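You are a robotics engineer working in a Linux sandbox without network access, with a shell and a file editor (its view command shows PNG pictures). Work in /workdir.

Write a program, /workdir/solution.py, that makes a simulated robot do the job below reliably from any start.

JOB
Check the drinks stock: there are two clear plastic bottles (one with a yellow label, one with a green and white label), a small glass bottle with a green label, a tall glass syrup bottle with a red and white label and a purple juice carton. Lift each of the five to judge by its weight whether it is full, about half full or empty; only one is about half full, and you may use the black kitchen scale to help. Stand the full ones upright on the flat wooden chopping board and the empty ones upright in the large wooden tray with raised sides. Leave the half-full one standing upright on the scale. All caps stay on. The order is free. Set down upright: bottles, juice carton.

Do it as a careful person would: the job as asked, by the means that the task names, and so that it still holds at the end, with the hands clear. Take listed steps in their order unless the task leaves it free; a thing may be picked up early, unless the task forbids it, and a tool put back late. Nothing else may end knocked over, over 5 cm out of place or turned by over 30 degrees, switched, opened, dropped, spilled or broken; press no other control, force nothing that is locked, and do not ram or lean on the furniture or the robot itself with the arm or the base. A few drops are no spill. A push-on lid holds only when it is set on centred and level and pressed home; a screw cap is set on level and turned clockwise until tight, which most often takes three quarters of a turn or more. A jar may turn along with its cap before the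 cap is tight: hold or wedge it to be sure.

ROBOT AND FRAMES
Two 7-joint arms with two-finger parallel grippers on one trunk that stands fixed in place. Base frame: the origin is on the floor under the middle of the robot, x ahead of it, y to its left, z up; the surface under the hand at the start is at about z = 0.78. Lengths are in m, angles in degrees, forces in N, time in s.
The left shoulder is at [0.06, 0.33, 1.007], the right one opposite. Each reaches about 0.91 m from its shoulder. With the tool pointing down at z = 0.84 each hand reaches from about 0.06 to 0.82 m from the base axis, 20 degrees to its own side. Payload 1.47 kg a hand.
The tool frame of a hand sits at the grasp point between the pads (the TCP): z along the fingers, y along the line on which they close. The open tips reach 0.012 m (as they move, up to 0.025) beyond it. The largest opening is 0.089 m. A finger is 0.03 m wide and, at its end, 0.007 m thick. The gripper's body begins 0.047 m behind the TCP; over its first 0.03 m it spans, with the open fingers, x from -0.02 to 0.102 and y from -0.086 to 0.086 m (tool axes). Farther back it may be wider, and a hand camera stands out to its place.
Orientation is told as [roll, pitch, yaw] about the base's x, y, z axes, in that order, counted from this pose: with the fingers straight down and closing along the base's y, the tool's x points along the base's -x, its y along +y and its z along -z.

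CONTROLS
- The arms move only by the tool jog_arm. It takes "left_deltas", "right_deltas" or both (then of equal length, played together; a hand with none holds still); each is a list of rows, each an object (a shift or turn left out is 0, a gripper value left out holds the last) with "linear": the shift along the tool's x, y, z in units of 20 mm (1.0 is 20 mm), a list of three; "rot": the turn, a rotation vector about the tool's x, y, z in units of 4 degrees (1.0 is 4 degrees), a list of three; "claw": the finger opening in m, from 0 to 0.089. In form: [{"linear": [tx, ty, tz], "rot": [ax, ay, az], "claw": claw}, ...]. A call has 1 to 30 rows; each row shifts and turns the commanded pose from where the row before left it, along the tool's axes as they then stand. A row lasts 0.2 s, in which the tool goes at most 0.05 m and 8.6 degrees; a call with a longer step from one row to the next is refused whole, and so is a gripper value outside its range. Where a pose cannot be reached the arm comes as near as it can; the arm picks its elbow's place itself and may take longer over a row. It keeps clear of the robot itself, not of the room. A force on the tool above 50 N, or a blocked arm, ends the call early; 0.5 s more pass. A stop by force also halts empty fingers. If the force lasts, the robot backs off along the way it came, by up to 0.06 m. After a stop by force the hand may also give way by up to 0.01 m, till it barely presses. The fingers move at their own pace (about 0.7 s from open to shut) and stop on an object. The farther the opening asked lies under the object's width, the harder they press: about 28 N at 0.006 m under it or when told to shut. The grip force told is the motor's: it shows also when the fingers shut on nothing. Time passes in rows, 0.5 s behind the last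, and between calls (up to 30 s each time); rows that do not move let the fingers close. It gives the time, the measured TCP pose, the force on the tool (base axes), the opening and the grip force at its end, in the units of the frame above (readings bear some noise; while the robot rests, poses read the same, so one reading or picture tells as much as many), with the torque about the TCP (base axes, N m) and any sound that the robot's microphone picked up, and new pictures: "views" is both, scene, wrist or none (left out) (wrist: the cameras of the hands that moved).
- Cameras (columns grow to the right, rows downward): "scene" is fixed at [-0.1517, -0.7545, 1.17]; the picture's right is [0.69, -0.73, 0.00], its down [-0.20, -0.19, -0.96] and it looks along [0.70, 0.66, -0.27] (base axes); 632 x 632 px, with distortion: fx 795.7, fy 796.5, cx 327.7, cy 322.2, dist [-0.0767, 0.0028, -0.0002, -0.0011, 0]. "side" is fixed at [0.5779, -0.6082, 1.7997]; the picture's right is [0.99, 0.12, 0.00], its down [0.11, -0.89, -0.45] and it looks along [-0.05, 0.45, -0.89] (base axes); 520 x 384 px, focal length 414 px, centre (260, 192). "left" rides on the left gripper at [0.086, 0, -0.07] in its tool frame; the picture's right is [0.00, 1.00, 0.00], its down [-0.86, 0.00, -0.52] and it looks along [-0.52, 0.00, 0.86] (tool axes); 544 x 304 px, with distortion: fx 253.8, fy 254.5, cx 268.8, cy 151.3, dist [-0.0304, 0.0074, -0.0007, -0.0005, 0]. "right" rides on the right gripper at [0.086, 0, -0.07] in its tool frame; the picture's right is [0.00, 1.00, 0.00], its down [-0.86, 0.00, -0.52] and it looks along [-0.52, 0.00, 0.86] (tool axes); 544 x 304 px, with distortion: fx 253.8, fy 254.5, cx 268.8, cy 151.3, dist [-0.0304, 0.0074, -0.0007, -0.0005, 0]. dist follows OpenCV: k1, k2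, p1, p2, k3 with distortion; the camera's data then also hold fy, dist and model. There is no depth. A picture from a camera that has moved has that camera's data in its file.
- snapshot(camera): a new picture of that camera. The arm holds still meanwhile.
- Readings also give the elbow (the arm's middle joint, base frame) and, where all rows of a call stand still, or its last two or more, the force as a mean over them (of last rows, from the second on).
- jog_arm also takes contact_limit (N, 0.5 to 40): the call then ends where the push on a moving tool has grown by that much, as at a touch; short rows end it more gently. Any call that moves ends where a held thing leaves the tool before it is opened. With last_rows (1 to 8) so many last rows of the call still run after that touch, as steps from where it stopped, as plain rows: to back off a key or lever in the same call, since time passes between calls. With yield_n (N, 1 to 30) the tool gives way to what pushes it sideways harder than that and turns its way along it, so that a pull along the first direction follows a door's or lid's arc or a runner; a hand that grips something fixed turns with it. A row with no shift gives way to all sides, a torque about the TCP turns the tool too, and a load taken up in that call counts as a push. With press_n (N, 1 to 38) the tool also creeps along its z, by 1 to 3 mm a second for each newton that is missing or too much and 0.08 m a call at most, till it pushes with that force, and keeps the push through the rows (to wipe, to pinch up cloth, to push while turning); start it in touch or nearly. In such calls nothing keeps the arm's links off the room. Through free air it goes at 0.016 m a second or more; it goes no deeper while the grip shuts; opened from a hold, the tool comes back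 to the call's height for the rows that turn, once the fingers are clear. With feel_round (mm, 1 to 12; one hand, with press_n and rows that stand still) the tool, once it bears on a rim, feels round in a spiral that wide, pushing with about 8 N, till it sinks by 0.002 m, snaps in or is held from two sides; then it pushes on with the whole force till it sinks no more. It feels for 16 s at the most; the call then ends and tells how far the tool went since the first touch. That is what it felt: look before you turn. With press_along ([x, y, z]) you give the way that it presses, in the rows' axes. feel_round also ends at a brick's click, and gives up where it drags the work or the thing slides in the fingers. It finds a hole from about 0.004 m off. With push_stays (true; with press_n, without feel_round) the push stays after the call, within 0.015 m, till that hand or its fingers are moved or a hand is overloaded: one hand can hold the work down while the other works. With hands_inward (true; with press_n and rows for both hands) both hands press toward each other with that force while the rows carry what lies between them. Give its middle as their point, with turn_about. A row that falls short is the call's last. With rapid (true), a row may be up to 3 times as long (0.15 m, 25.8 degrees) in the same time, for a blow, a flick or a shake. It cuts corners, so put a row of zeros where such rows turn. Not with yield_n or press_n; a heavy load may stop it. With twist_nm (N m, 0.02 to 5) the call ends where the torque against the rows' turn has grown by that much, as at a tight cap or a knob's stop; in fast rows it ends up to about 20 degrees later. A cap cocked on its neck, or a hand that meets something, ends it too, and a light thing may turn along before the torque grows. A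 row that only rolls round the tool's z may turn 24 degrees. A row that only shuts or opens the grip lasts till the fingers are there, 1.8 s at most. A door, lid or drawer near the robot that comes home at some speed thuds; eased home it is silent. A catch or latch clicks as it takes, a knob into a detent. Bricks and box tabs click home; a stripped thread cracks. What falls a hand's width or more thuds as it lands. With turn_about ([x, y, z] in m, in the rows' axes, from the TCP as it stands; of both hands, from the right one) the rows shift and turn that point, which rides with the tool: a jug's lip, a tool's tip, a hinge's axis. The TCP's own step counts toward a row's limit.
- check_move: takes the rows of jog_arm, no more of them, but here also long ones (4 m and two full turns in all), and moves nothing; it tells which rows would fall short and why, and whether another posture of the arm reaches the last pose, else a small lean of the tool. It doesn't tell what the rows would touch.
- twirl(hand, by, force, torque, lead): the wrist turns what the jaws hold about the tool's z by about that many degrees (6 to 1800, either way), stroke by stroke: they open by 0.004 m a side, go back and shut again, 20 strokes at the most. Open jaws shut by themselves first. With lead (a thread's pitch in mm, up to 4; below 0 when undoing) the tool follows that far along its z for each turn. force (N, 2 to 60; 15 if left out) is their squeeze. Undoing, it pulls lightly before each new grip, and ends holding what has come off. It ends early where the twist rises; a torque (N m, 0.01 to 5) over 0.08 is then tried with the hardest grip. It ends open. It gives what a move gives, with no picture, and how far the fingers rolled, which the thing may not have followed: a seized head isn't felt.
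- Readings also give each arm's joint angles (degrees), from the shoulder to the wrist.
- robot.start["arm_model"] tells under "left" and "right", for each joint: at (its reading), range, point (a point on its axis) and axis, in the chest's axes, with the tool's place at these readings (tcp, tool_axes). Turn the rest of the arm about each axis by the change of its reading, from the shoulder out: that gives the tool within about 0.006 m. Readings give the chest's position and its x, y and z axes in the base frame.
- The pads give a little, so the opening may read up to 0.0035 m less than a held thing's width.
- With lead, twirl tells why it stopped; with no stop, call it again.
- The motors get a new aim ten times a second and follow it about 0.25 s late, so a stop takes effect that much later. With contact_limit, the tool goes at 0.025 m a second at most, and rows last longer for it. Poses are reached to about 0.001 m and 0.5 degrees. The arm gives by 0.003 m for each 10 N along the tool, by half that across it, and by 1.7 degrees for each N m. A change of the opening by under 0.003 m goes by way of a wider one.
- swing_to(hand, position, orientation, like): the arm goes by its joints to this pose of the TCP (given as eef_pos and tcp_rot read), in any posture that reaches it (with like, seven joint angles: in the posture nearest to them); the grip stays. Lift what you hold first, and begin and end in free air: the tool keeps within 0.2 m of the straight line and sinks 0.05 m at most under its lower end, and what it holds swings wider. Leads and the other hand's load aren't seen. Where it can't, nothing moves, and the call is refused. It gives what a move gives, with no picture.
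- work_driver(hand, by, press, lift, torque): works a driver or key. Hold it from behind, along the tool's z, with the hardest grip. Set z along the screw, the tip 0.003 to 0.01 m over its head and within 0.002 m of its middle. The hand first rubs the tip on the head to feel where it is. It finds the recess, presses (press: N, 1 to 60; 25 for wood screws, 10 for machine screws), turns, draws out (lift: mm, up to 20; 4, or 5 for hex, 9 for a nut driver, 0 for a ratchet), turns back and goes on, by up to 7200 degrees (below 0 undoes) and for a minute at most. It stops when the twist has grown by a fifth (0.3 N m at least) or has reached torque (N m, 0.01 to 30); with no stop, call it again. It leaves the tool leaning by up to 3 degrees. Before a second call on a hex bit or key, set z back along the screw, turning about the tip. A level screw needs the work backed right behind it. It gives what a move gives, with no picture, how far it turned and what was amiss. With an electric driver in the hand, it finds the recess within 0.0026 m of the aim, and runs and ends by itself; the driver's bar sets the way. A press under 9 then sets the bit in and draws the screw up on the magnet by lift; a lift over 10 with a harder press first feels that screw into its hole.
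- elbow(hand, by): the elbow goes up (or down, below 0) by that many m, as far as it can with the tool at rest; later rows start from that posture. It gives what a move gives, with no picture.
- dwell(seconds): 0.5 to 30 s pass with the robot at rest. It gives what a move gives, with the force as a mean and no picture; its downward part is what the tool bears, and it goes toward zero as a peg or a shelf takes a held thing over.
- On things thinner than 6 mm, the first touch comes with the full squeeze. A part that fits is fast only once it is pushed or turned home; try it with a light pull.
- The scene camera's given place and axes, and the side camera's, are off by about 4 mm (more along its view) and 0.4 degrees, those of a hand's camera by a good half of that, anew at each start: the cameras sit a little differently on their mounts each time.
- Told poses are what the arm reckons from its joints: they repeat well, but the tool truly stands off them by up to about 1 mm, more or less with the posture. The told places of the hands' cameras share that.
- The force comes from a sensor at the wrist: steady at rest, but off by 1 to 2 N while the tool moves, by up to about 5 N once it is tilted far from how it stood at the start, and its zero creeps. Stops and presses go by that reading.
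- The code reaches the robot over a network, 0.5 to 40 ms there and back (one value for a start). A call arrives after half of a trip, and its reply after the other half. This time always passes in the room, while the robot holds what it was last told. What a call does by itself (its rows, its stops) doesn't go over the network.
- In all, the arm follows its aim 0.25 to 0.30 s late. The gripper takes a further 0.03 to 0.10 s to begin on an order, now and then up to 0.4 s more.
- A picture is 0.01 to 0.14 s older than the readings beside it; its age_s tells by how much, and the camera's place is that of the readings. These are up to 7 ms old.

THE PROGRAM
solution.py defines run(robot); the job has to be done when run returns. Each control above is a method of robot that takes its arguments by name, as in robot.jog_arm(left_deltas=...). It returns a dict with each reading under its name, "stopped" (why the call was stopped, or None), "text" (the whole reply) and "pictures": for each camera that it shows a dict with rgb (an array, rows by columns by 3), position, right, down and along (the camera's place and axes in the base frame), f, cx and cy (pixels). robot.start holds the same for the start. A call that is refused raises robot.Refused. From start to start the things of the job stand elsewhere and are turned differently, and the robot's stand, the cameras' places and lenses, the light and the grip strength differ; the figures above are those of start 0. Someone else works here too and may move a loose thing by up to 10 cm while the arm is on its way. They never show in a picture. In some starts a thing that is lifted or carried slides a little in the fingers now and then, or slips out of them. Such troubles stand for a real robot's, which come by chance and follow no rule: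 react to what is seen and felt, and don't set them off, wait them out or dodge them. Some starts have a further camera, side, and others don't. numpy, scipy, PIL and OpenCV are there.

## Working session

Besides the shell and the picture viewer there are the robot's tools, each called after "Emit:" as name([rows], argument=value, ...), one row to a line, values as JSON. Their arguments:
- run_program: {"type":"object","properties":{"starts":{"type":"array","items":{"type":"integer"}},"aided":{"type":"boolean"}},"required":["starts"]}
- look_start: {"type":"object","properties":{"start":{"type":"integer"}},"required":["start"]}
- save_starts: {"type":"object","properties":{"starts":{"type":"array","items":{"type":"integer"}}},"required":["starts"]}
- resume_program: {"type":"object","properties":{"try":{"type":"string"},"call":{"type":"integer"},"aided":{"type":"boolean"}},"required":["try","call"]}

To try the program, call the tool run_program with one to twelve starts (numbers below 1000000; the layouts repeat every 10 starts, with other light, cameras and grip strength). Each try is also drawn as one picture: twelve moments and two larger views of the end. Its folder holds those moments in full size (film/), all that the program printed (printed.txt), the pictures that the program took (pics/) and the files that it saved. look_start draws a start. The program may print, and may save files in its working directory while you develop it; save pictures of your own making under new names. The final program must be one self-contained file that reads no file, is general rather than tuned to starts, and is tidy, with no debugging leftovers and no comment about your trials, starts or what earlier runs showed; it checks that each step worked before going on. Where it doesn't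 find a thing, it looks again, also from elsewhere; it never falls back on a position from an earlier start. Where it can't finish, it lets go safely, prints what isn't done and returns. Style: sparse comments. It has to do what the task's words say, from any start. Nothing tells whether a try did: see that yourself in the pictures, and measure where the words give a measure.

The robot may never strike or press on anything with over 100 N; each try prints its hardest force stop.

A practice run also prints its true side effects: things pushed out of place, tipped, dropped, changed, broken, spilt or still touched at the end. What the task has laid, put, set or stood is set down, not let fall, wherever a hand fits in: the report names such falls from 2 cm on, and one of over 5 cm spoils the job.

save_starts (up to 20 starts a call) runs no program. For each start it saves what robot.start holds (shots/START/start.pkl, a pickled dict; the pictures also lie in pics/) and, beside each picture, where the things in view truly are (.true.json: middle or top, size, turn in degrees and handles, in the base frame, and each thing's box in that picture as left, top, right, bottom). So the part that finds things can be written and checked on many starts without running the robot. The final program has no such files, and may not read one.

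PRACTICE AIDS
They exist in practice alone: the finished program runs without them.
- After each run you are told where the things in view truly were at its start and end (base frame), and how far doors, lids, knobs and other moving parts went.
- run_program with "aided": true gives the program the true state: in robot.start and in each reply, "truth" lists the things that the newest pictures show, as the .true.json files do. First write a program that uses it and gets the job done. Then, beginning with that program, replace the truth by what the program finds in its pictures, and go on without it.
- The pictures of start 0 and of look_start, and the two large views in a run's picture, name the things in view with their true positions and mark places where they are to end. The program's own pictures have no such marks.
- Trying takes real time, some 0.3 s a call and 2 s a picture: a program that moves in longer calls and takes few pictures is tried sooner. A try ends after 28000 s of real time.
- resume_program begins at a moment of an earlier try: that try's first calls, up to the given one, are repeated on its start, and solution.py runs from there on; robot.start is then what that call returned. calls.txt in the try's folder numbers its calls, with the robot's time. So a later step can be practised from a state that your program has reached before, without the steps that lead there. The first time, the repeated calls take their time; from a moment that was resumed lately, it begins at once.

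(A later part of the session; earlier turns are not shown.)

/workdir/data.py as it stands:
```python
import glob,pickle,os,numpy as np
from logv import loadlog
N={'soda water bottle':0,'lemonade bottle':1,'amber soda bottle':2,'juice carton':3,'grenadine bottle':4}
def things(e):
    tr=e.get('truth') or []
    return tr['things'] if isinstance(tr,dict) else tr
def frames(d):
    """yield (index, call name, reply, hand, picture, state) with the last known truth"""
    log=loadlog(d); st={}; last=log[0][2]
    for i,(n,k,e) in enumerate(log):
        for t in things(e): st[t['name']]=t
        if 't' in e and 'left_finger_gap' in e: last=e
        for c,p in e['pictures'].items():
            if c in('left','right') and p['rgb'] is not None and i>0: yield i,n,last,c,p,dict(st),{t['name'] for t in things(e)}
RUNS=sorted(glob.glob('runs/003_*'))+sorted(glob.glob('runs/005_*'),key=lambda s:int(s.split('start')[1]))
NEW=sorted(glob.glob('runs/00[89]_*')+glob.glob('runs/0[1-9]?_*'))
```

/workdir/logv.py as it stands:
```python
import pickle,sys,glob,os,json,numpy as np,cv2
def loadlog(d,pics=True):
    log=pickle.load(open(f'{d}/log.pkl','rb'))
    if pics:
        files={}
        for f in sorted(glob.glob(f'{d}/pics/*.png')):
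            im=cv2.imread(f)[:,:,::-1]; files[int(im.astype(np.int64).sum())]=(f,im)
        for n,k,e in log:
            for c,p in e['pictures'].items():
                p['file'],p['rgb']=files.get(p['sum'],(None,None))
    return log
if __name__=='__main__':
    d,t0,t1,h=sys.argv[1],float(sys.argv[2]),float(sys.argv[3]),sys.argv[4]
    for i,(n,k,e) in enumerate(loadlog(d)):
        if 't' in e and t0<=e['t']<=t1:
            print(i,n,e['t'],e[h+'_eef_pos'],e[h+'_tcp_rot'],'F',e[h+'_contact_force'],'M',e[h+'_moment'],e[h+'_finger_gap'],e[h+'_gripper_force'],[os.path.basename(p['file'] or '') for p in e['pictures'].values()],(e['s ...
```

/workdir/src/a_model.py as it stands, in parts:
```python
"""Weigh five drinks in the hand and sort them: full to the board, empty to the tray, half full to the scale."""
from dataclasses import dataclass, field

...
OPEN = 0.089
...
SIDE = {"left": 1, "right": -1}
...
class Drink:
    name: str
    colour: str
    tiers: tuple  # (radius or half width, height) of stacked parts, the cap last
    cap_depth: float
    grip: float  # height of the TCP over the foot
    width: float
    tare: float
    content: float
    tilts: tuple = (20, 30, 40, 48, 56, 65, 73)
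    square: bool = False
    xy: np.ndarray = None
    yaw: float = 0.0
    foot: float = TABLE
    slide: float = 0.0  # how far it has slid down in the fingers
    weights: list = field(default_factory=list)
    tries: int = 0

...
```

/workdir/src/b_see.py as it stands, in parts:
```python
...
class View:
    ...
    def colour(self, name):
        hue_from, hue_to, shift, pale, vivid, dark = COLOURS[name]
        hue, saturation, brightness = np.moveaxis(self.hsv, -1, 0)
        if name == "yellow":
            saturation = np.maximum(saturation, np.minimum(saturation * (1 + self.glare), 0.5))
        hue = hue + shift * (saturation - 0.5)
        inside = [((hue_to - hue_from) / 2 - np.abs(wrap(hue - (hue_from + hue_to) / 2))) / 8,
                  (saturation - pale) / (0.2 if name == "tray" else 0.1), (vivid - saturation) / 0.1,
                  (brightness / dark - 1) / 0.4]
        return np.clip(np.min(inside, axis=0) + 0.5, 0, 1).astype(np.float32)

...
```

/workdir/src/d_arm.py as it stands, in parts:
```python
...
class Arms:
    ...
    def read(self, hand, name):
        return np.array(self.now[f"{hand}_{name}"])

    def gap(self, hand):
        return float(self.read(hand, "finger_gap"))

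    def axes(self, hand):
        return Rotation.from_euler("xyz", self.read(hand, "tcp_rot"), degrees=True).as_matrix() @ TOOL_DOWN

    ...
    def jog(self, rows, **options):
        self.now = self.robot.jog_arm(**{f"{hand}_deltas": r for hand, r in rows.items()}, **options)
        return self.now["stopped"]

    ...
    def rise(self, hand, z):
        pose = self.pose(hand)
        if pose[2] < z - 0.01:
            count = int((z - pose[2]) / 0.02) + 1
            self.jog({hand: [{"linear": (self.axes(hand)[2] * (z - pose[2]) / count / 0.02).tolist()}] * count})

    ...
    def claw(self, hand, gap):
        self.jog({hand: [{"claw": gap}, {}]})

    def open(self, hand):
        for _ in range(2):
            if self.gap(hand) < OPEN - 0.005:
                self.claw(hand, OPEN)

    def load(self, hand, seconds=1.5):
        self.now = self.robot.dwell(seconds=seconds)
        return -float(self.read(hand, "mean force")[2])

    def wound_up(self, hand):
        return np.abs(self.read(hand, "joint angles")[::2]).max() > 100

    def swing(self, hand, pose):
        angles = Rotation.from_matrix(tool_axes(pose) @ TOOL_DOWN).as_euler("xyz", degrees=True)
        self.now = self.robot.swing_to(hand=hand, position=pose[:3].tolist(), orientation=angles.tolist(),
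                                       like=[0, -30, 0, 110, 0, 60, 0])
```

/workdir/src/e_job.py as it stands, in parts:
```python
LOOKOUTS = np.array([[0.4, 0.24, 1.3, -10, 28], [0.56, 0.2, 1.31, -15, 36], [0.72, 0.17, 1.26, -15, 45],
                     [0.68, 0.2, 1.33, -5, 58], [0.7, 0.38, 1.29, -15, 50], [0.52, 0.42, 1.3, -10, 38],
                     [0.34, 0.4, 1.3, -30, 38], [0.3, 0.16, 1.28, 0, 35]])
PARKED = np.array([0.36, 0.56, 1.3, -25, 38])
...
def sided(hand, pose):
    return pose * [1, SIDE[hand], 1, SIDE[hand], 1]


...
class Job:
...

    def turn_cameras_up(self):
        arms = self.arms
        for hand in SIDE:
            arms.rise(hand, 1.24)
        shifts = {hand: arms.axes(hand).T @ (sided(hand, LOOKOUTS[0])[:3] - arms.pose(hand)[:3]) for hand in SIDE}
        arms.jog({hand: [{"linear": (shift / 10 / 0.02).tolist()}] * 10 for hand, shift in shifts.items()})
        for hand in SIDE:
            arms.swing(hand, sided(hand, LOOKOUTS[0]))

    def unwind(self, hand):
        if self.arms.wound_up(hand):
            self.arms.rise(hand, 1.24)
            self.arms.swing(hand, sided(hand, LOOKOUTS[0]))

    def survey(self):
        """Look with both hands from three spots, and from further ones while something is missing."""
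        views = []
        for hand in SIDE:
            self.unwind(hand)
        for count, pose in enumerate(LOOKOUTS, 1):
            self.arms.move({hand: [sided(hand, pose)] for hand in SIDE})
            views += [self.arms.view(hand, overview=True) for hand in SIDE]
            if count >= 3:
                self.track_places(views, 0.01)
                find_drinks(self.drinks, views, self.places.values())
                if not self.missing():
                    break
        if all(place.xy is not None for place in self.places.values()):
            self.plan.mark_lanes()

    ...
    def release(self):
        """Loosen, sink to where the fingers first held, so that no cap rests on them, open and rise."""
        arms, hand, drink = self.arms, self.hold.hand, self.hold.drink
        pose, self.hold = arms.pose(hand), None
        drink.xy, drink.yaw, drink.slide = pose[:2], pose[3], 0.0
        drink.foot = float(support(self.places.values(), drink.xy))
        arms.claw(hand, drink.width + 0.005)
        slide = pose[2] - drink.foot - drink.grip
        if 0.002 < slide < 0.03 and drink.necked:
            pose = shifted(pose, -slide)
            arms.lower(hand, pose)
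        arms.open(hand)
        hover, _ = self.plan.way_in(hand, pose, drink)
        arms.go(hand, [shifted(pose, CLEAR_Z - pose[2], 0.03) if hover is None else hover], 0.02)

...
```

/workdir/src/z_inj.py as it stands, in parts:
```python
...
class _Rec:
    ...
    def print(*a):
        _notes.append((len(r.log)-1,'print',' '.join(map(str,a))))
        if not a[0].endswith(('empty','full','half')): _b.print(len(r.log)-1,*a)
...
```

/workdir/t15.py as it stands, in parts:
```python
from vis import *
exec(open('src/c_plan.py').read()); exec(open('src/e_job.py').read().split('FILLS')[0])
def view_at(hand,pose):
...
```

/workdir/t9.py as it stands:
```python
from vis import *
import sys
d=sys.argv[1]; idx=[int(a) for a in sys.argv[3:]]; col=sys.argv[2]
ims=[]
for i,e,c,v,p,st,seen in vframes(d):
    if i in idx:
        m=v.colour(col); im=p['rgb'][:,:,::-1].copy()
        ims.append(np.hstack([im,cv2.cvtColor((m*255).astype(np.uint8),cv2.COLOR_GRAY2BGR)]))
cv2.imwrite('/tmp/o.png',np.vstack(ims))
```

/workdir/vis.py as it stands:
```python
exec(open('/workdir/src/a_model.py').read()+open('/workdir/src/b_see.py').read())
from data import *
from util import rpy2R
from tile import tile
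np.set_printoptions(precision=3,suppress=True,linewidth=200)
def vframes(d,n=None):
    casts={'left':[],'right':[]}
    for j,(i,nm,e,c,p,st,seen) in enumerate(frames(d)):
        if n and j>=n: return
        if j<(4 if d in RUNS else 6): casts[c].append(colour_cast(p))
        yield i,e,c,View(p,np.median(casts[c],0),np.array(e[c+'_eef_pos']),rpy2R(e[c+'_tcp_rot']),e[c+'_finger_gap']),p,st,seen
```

```bash
cd /workdir && python rep.py runs/013_start* && python slides.py runs/013_start*
```

```text
== runs/013_start42 300 calls 454.4 s
 29 survey [1, 3, 3, 1, 2, 4, 5, 2]
 29 PET green l t40 c0.1 [40 INJECT slip] sl26 W44g,empty td-3
 49 PET yellow l t40 c0.1 sl0 W33g,empty path(up84 h76 l24) sl0 td1
 70 small glass r t40 c0.14 sl0 [83 INJECT weight] W346g,half path(up59 h67 l25) sl0 td0
 92 juice carton l t40 c0.22 [103 INJECT slip] sl24 W328g,full td-1
 112 juice carton l t40 c0.01 sl0 W316g,full path(up56 h59 l26) sl0 td1
 133 PET green r t40 c0.31 sl0 W52g,empty path(up85 h49 l25) sl0 td1
 155 syrup r t65 c0.58 [165 INJECT slip] sl32 td-10
 175 syrup l t56 c0.58 [178 Setback: the syrup is not where it was]
 200 survey [2, 4, 1, 2, 2, 4, 5, 2]
 200 syrup r t65 c0.56 sl1 W1124g,half td0
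 217 small glass r t40 c0.03 sl1 W369g,full td-1
 233 small glass r t40 c0.03 sl0 W361g,full path(up38 h57 l35) sl2 td-2
 254 syrup l t56 c0.17 sl0 W1101g,half path(up59 h164 l31) sl1 td1
 298 survey [2, 4, 2, 2, 3, 4, 5, 2]
== runs/013_start43 211 calls 330.0 s
 29 survey [2, 2, 1, 2, 3, 2, 0, 5]
 29 PET green r t40 c0.1 [40 INJECT slip] sl17 W22g,empty td6
 50 PET yellow r t40 c0.25 sl0 W31g,empty path(up85 h39 l22) sl2 td-2
 71 juice carton r t40 c0.24 sl0 W315g,full path(up86 h74 l27) sl3 td-2
 93 small glass r t40 c0.18 [103 INJECT slip] sl25 [108 INJECT weight] W361g,half td-2
 112 small glass l t40 c0.0 sl0 W352g,half td-0
 129 PET green r t40 c0.33 swingr sl0 W13g,empty path(up85 h107 l27) sl2 td-2
 152 small glass l t40 c0.0 [163 INJECT slip] sl19 W351g,full path(up104 h56 l26) sl18 td4
 178 syrup r t56 c0.16 sl0 W1125g,half path(up59 h126 l31) sl1 td-0
 209 survey [1, 3, 3, 0, 4, 2, 0, 5]
== runs/013_start44 208 calls 312.0 s
 29 survey [2, 4, 2, 5, 2, 4, 0, 7]
 29 PET green r t40 c0.08 [40 INJECT slip] sl20 W30g,empty td3
 50 PET yellow r t40 c0.13 sl0 W25g,empty path(up85 h72 l24) sl3 td-3
 71 juice carton r t40 c0.54 sl0 W333g,full path(up86 h52 l26) sl4 td3
 93 small glass r t40 c0.18 [103 INJECT slip] sl21 [108 INJECT weight] W353g,half td4
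 113 small glass l t40 c0.02 sl0 W356g,full td0
 130 PET green r t40 c0.3 sl1 W47g,empty path(up86 h59 l22) sl3 td-3
 152 small glass r t40 c0.05 [162 INJECT slip] sl26 W350g,full path(up112 h48 l32) sl25 td-2
 176 syrup r t56 c0.16 sl1 W1089g,half path(up59 h92 l32) sl2 td-2
 206 survey [4, 4, 2, 2, 1, 4, 0, 7]
== runs/013_start51 262 calls 383.2 s
 29 survey [3, 4, 4, 4, 3, 7, 5, 7]
 29 PET green l t40 c0.08 [40 INJECT slip] sl22 W49g,empty td2
 49 PET yellow l t40 c0.08 sl0 W37g,empty path(up85 h80 l28) sl0 td0
 70 small glass r t30 c0.22 sl0 [84 INJECT weight] W360g,half path(up58 h57 l26) sl0 td1
 93 PET green r t40 c0.31 [103 INJECT slip] sl21 W22g,empty td2
 112 juice carton r t56 c3.67 sl0 W330g,full path(up86 h27 l27) sl0 td0
 134 PET green r t40 c0.31 sl0 W31g,empty path(up85 h58 l24) sl0 td-0
 155 syrup r t56 c0.39 [165 INJECT slip] sl33 td-21
 175 syrup r t56 c0.39 sl2 W1081g,half td-1
 191 small glass r t40 c0.05 sl0 W351g,full td-0
 207 small glass r t40 c0.05 sl0 W355g,full path(up38 h55 l35) sl2 td-1
 228 syrup l t73 c1.07 sl0 W1073g,half path(up59 h77 l31) sl4 td0
 260 survey [4, 7, 4, 3, 1, 7, 5, 7]
013_start42 soda[0, 0] soda[0, 0, 0, -1] lemon[0, 1, 1, 1, 1, 0, 0, 0, 0] amber[0, 0, 1, 1, 1, 0, 0, 0, 0] juice[0, 1] juice[0, 0, 0, 0] juice[0, 1, 0, 0, 0, 1, 1, 1, 0] soda[0, 0, 0, 0, 0, 0, 0, 0, 0] grena[0, 0] grena[1, 0, 0, 0] grena[0, 0, 0, 0, 0] amber[0, 0, 0, 0, 0] amber[0, 0, 0, 0, 0, 1, 2, 2, 0] grena[0, 0, 0, 0, 0, 0, 0, 1, 1]
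013_start43 soda[0, 1] soda[0, 0, 0, 0, 0] lemon[0, 0, 1, 1, 1, 0, 0, 1, 0] juice[0, -1, -1, -1, -1, -1, -1, -1, -1, -1] amber[0, 0] amber[1, 0, 0, 0] amber[0, 1, 1, 1, 0] soda[0, 0, 0, 0, 0, 0, 0, 0, 0] amber[0, 1] amber[0, 0, 0, 0, 0, 0, 0, 0, 0] grena[0, 0, 0, 0, 0, 0, 0, 0, 0]
013_start44 soda[0, 0] soda[0, 0, 0, 0, 0] lemon[0, 0, 0, 0, 0, 0, 0, 0, 0] juice[0, 0, 0, 0, 0, 1, 4, 4, 4, 7] amber[0, 1] amber[3, 3, 3, 2, 2] amber[0, 0, 0, 0, 0] soda[0, 0, 1, 1, 1, 0, 0, 0, 0] amber[0, 1] amber[-1, 0, 0, 0, -1, -1, -1, 0] grena[0, 0, 0, 0, 0, 0, 0, 0, 0]
013_start51 soda[0, 0] soda[0, 0, 0, 0] lemon[0, 0, 1, 1, 1, 1, 1, 1, 0] amber[0, 0, 0, 0, 0, 0, 0, 0, 1] soda[0, 0] soda[0, 1, 1, 0] juice[0, 0, 0, 0, 0, 0, 0, 0, 0, 0] soda[0, 0, 1, 1, 1, 1, 1, 1, 0] grena[0, 0] grena[-1, -1, -1, -1] grena[0, 0, 0, 0, 0] amber[0, 0, 0, 0, 0] amber[0, 0, 1, 1, 1, 0, 0, 0, 0] grena[0, 0, 0, 0, 0, 4, 4, 4, 4]
```

```bash
cd /workdir && python logv.py runs/013_start42 255 285 right | cut -c1-190; python logv.py runs/013_start42 275 290 left | cut -c1-190;  python - <<'E'
import pickle
from data import *
log=pickle.load(open('runs/013_start42/log.pkl','rb'))
print([(i,t['centre'],t['tilt']) for i,(n,k,e) in enumerate(log) if 160<=i<=180 for t in things(e) if 'grena' in t['name']])
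E
python t9.py runs/013_start42 red 169 178
```

```text
168 jog_arm 255.6 [0.8423, 0.0344, 1.0662] [-0.1, 64.6, -155.3] F [1.4, 4.7, -9.5] M [-0.33, 0.14, -0.45] 0.0321 27.1 []  []
169 dwell 257.6 [0.8426, 0.0345, 1.0666] [-0.1, 64.7, -155.3] F [1.3, 4.8, -9.5] M [-0.3, 0.1, -0.44] 0.0321 27.4 []  []
171 jog_arm 259.8 [0.8415, 0.0338, 1.0516] [-0.2, 64.9, -155.3] F [1.7, 4.3, -6.0] M [-0.31, 0.13, -0.37] 0.0321 27.0 [] stopped in row 8 (right hand): the force on the tool changed by as mu
172 jog_arm 262.2 [0.8423, 0.0341, 1.0477] [-0.4, 65.1, -155.6] F [2.1, 3.6, 1.8] M [-0.38, 0.16, -0.37] 0.0323 0.1 []  []
173 jog_arm 263.6 [0.842, 0.0344, 1.0379] [0.8, 65.0, -154.5] F [1.8, 4.3, 0.6] M [-0.39, 0.13, -0.42] 0.0323 0.0 [] stopped in row 5 (right hand): the force on the tool changed by as much a
174 jog_arm 265.1 [0.8421, 0.0345, 1.0392] [0.7, 65.1, -154.5] F [1.7, 4.5, 1.3] M [-0.39, 0.18, -0.39] 0.0888 0.1 []  []
175 jog_arm 267.5 [0.8142, 0.0205, 1.1602] [-0.5, 64.8, -155.6] F [1.6, 4.9, 1.0] M [-0.41, 0.14, -0.44] 0.0888 0.1 []  []
176 jog_arm 273.7 [0.3597, -0.5597, 1.3003] [0.1, 38.1, -154.9] F [1.1, 3.0, 1.1] M [-0.42, 0.18, -0.16] 0.0888 0.0 []  []
177 jog_arm 279.6 [0.3598, -0.5596, 1.3004] [0.2, 38.1, -154.9] F [0.7, 2.6, 1.0] M [-0.36, 0.12, -0.14] 0.0888 0.0 []  []
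179 jog_arm 280.8 [0.3599, -0.5595, 1.3003] [0.2, 38.0, -154.9] F [1.1, 2.3, 0.8] M [-0.33, 0.15, -0.1] 0.0888 0.0 []  []
177 jog_arm 279.6 [0.8135, 0.0446, 1.1598] [-0.3, 55.7, 158.8] F [2.7, -0.7, 0.1] M [0.07, 0.3, -0.08] 0.0888 0.0 []  []
179 jog_arm 280.8 [0.814, 0.0453, 1.1999] [-0.3, 55.7, 158.8] F [2.8, -0.7, 0.3] M [0.09, 0.32, -0.08] 0.0888 0.0 []  []
180 jog_arm 285.1 [0.3978, 0.2384, 1.2982] [0.0, 28.3, 170.3] F [1.7, 0.2, 0.5] M [0.0, 0.27, -0.04] 0.0888 0.1 []  []
183 jog_arm 287.4 [0.5608, 0.1999, 1.3094] [0.0, 35.7, 165.1] F [1.9, 0.2, 0.3] M [0.01, 0.27, -0.08] 0.0888 0.1 []  []
186 jog_arm 289.6 [0.7197, 0.1699, 1.2609] [0.2, 45.0, 165.1] F [2.3, -0.4, 0.5] M [0.06, 0.33, -0.06] 0.0888 0.1 []  []
[(160, [0.841, 0.035, 0.929], 0), (161, [0.841, 0.035, 0.929], 0), (162, [0.841, 0.035, 0.929], 0), (163, [0.841, 0.034, 0.929], 0), (164, [0.841, 0.034, 0.929], 0), (165, [0.842, 0.033, 0.952], 0), (166, [0.839, 0.026, 0.93], 2), (167, [0.839, 0.026, 0.93], 2), (168, [0.838, 0.027, 0.944], 2), (169, [0.838, 0.027, 0.945], 2), (170, [0.838, 0.027, 0.945], 2), (171, [0.837, 0.026, 0.93], 2), (172, [0.837, 0.026, 0.93], 2), (173, [0.837, 0.025, 0.93], 1), (174, [0.839, 0.022, 0.929], 0), (175, [0.839, 0.022, 0.929], 0), (176, [0.839, 0.022, 0.929], 0), (177, [0.839, 0.022, 0.929], 0), (178, [0.839, 0.022, 0.929], 0), (179, [0.839, 0.022, 0.929], 0), (180, [0.839, 0.022, 0.929], 0)]
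```

View /tmp/o.png

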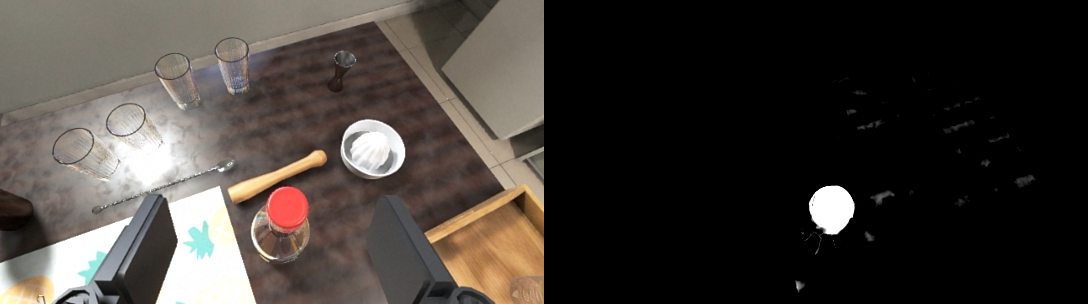

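```bash
cd /workdir && python - <<'E'
s=open('src/e_job.py').read()
s=s.replace("arms.claw(hand, drink.width + 0.005)","arms.claw(hand, min(arms.gap(hand) + 0.0055, OPEN))")
a=s.index("    def turn_cameras_up(self):"); b=s.index("    def survey(self):")
s=s[:a]+'''    def turn_cameras_up(self):
        arms = self.arms
        for hand in SIDE:
            arms.rise(hand, 1.24)
        shifts = {hand: arms.axes(hand).T @ (sided(hand, LOOKOUTS[0])[:3] - arms.pose(hand)[:3]) for hand in SIDE}
        arms.jog({hand: [{"linear": (shift / 10 / 0.02).tolist()}] * 10 for hand, shift in shifts.items()})
        for hand in SIDE:
            self.reset_posture(hand)

    def reset_posture(self, hand):
        self.arms.rise(hand, 1.24)
        for pose in (LOOKOUTS[0], LOOKOUTS[-2], PARKED):
            with suppress(self.arms.robot.Refused):
                return self.arms.swing(hand, sided(hand, pose))

    def unwind(self, hand):
        if self.arms.wound_up(hand):
            self.reset_posture(hand)

'''+s[b:]
open('src/e_job.py','w').write(s)
s=open('src/a_model.py').read()
s=s.replace("from dataclasses import","from contextlib import suppress\nfrom dataclasses import")
s=s.replace('''    tare: float
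    content: float
''','''    tare: float  # kg
    content: float  # kg when full
''')
s=s.rstrip()+"\n\n\n"
open('src/a_model.py','w').write(s)
for f in('b_see','c_plan','d_arm'):
    s=open(f'src/{f}.py').read(); open(f'src/{f}.py','w').write(s.strip()+"\n\n\n")
s=open('src/c_plan.py').read()
if not s.startswith('#'): open('src/c_plan.py','w').write("# Planning.\n\n"+s)
s=open('src/d_arm.py').read()
if not s.startswith('#'): open('src/d_arm.py','w').write("# Moving.\n\n"+s)
s=open('src/e_job.py').read()
if not s.startswith('#'): open('src/e_job.py','w').write("# The job.\n\n"+s.rstrip()+"\n")
s=open('src/b_see.py').read()
s=s.replace('''        if name == "yellow":
''','''        if name == "yellow":  # overexposed yellow turns pale
''')
open('src/b_see.py','w').write(s)
E
./build.sh; awk 'length>120{print FILENAME": "FNR": "length}' solution.py; python -m pyflakes solution.py 2>&1 | head; wc -l solution.py; sed -n '/^    def confirm/,/^    def work/p' solution.py; ./build.sh z_dev.py
```

```text
python3.13: No module named pyflakes
1064 solution.py
    def confirm(self, hand, target, wary, leeway=0.012):
        """Look again, refine where the target stands, and balk if something is not where it was."""
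        view = self.arms.view(hand)
        for drink in self.drinks if wary else [target]:
            if drink.xy is None:
                continue
            found = view.fit(drink, self.others(drink))
            shift = np.linalg.norm(found.xy - drink.xy) if found.match > 0.55 else 0
            if found.seen > 0.9 and (found.match < 0.1 or shift > (leeway if drink is target else 0.02)):
                raise Setback(f"the {drink.name} is not where it was")
            if drink is target and found.seen > 0.6 and found.match > 0.55:
                drink.xy, drink.yaw = found.xy, found.yaw

    def choose(self):
        """The next drink and how to take it; tall ones come late, as the others are harder to pass with them."""
        options = [(grasp.cost + 3 * drink.tries + 6 * (drink.height > 0.26), drink, grasp)
                   for drink in self.drinks if drink.xy is not None and drink.tries < 6 and not self.settled(drink)
                   for grasp in self.plan.grasps(drink, self.goals(drink))[:1]]
        return min(options, key=lambda option: option[0])[1:] if options else None

    def approach(self, drink, grasp):
        arms, hand, pose = self.arms, grasp.hand, grasp.pose.copy()
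        self.unwind(OTHER[hand])
        if not arms.arrived(OTHER[hand], sided(OTHER[hand], PARKED)):
            arms.move({OTHER[hand]: [sided(OTHER[hand], PARKED)]})
        self.unwind(hand)
        arms.go(hand, [grasp.hover])
        offset = grasp.hover - pose
        near = offset * min(1, (drink.height - drink.grip + 0.045) / offset[2])
        for above, step in ((near, 0.02), (0 * near, 0.012)):
            self.confirm(hand, drink, wary=drink.tries < 3)
            pose[:2] = drink.xy
            if drink.square:
                pose[3] += wrap(drink.yaw - pose[3], 90)
            arms.go(hand, [pose + above], step)
        found = arms.view(hand).fit(drink, self.others(drink))
        if found.match < 0.4 or np.linalg.norm(found.xy - pose[:2]) > 0.009:
            self.plan.shunned.append((drink, hand, pose[4]))
            raise Setback(f"the {drink.name} is not between the fingers")
        return pose

    def check_hold(self):
        hand, drink = self.hold.hand, self.hold.drink
        if abs(self.arms.gap(hand) - drink.width) > 0.011:
            self.hold = None
            raise Setback(f"the {drink.name} is not in the hand")

    def grip(self, hand, drink, origin):
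        self.arms.claw(hand, 0.0)
        self.hold = Hold(hand, drink, origin)
        self.check_hold()
        self.hold.crown = self.arms.view(hand).held_crown(drink, self.arms.pose(hand), [0.0])

    def note_slide(self, view):
        self.check_hold()
        drink, pose, slides = self.hold.drink, self.arms.pose(self.hold.hand), np.arange(0, 0.036, 0.001)
        errors = np.nanmean(np.abs(view.held_crown(drink, pose, slides) - self.hold.crown), axis=(1, 2))
        if errors.min() < 0.25:
            drink.slide = slides[errors.argmin()]
        drink.xy, drink.yaw, drink.foot = pose[:2], pose[3], pose[2] - drink.hang

    def carry(self, spots):
        """Bring the held drink over one of the spots [(cost, pose)]; gives that pose, or None if there is no way."""
        arms, hand, drink = self.arms, self.hold.hand, self.hold.drink
        route = spots and self.plan.carry_path(hand, drink, arms.pose(hand), [(c, shifted(p, 0.04)) for c, p in spots])
        if not route or not arms.reaches(hand, route[1]):
            return None
        arms.go(hand, route[1], 0.022)
        return spots[route[0]][1]

    def touch_down(self, pose):
        """Lower the held drink till it stands; gives how far above the pose that was."""
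        arms, hand = self.arms, self.hold.hand
        for _ in range(4):
            before = arms.pose(hand)[2]
            touched = arms.lower(hand, shifted(pose, -0.022 - self.hold.drink.slide))
            self.check_hold()
            after = arms.pose(hand)[2]
            if touched and (after - pose[2] < 0.003 or before - after < 0.002):
                break
        return after - pose[2]

    def release(self):
        """Loosen, sink to where the fingers first held, so that no cap rests on them, open and rise."""
        arms, hand, drink = self.arms, self.hold.hand, self.hold.drink
        pose, self.hold = arms.pose(hand), None
        drink.xy, drink.yaw, drink.slide = pose[:2], pose[3], 0.0
        drink.foot = float(support(self.places.values(), drink.xy))
        arms.claw(hand, min(arms.gap(hand) + 0.0055, OPEN))
        slide = pose[2] - drink.foot - drink.grip
        if 0.002 < slide < 0.03 and drink.necked:
            pose = shifted(pose, -slide)
            arms.lower(hand, pose)
        arms.open(hand)
        hover, _ = self.plan.way_in(hand, pose, drink)
        arms.go(hand, [shifted(pose, CLEAR_Z - pose[2], 0.03) if hover is None else hover], 0.02)

    def deliver(self, place):
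        """Stand the held drink on the place, following it if it has been moved; gives whether that was done."""
        arms, hand, drink, tilt = self.arms, self.hold.hand, self.hold.drink, self.hold.origin[4]
        for _ in range(3):
            end = self.carry(self.plan.spots(hand, drink, tilt, place, 12))
            if end is None:
                self.plan.shunned.append((drink, hand, tilt))
                break
            views = [arms.view(hand), arms.view(OTHER[hand])]
            self.note_slide(views[0])
            if not self.track_places(views, 0.1):
                end[2] = TABLE + place.floor + drink.hang
                if self.touch_down(end) > 0.014:
                    raise Setback(f"something is in the way on the {place.name}")
                self.release()
                self.confirm(hand, drink, wary=False, leeway=0.02)
                return True
        return False

    def put_back(self):
        arms, hand, drink = self.arms, self.hold.hand, self.hold.drink
        end = shifted(self.hold.origin, drink.slide)
        if np.linalg.norm(arms.pose(hand)[:2] - end[:2]) > 0.01:
            arms.rise(hand, arms.pose(hand)[2] + 0.02)
            if self.carry([(0, end)]) is None:
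                end = arms.pose(hand)
                end[2] = TABLE + drink.hang
        self.touch_down(end)
        self.release()

    def sort(self, drink, grasp):
        arms, hand = self.arms, grasp.hand
        origin = self.approach(drink, grasp)
        zero = arms.load(hand)
        self.grip(hand, drink, origin)
        arms.go(hand, [shifted(origin, 0.035)], 0.01)
        weight = (arms.load(hand) - zero) / 9.81
        self.note_slide(arms.view(hand))
        if drink.slide < 0.029:
            drink.weights.append(weight)
            print(f"{drink.name}: {1000 * weight:.0f} g, {verdicts(self.drinks)[drink]}")
        firm = drink.slide < 0.009 or drink.tries > 2 or drink.necked
        if not (firm and drink.weights and not unclear(drink) and self.deliver(self.goals(drink)[0])):
            self.put_back()

    def free_hands(self):
        """Stand whatever is still held, then open the hands and lift them clear."""
        for _ in range(3):
            try:
                if self.hold:
                    self.check_hold()
                    self.put_back()
            except (Setback, self.arms.robot.Refused) as error:
                print(f"Setback: {error}")
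        if self.hold:
            self.arms.lower(self.hold.hand, shifted(self.arms.pose(self.hold.hand), -0.3))
            self.hold = None
        for hand in SIDE:
            self.arms.open(hand)
            self.arms.rise(hand, CLEAR_Z + 0.04)
        for drink in self.drinks:
            drink.slide = 0.0

    def work(self):
```

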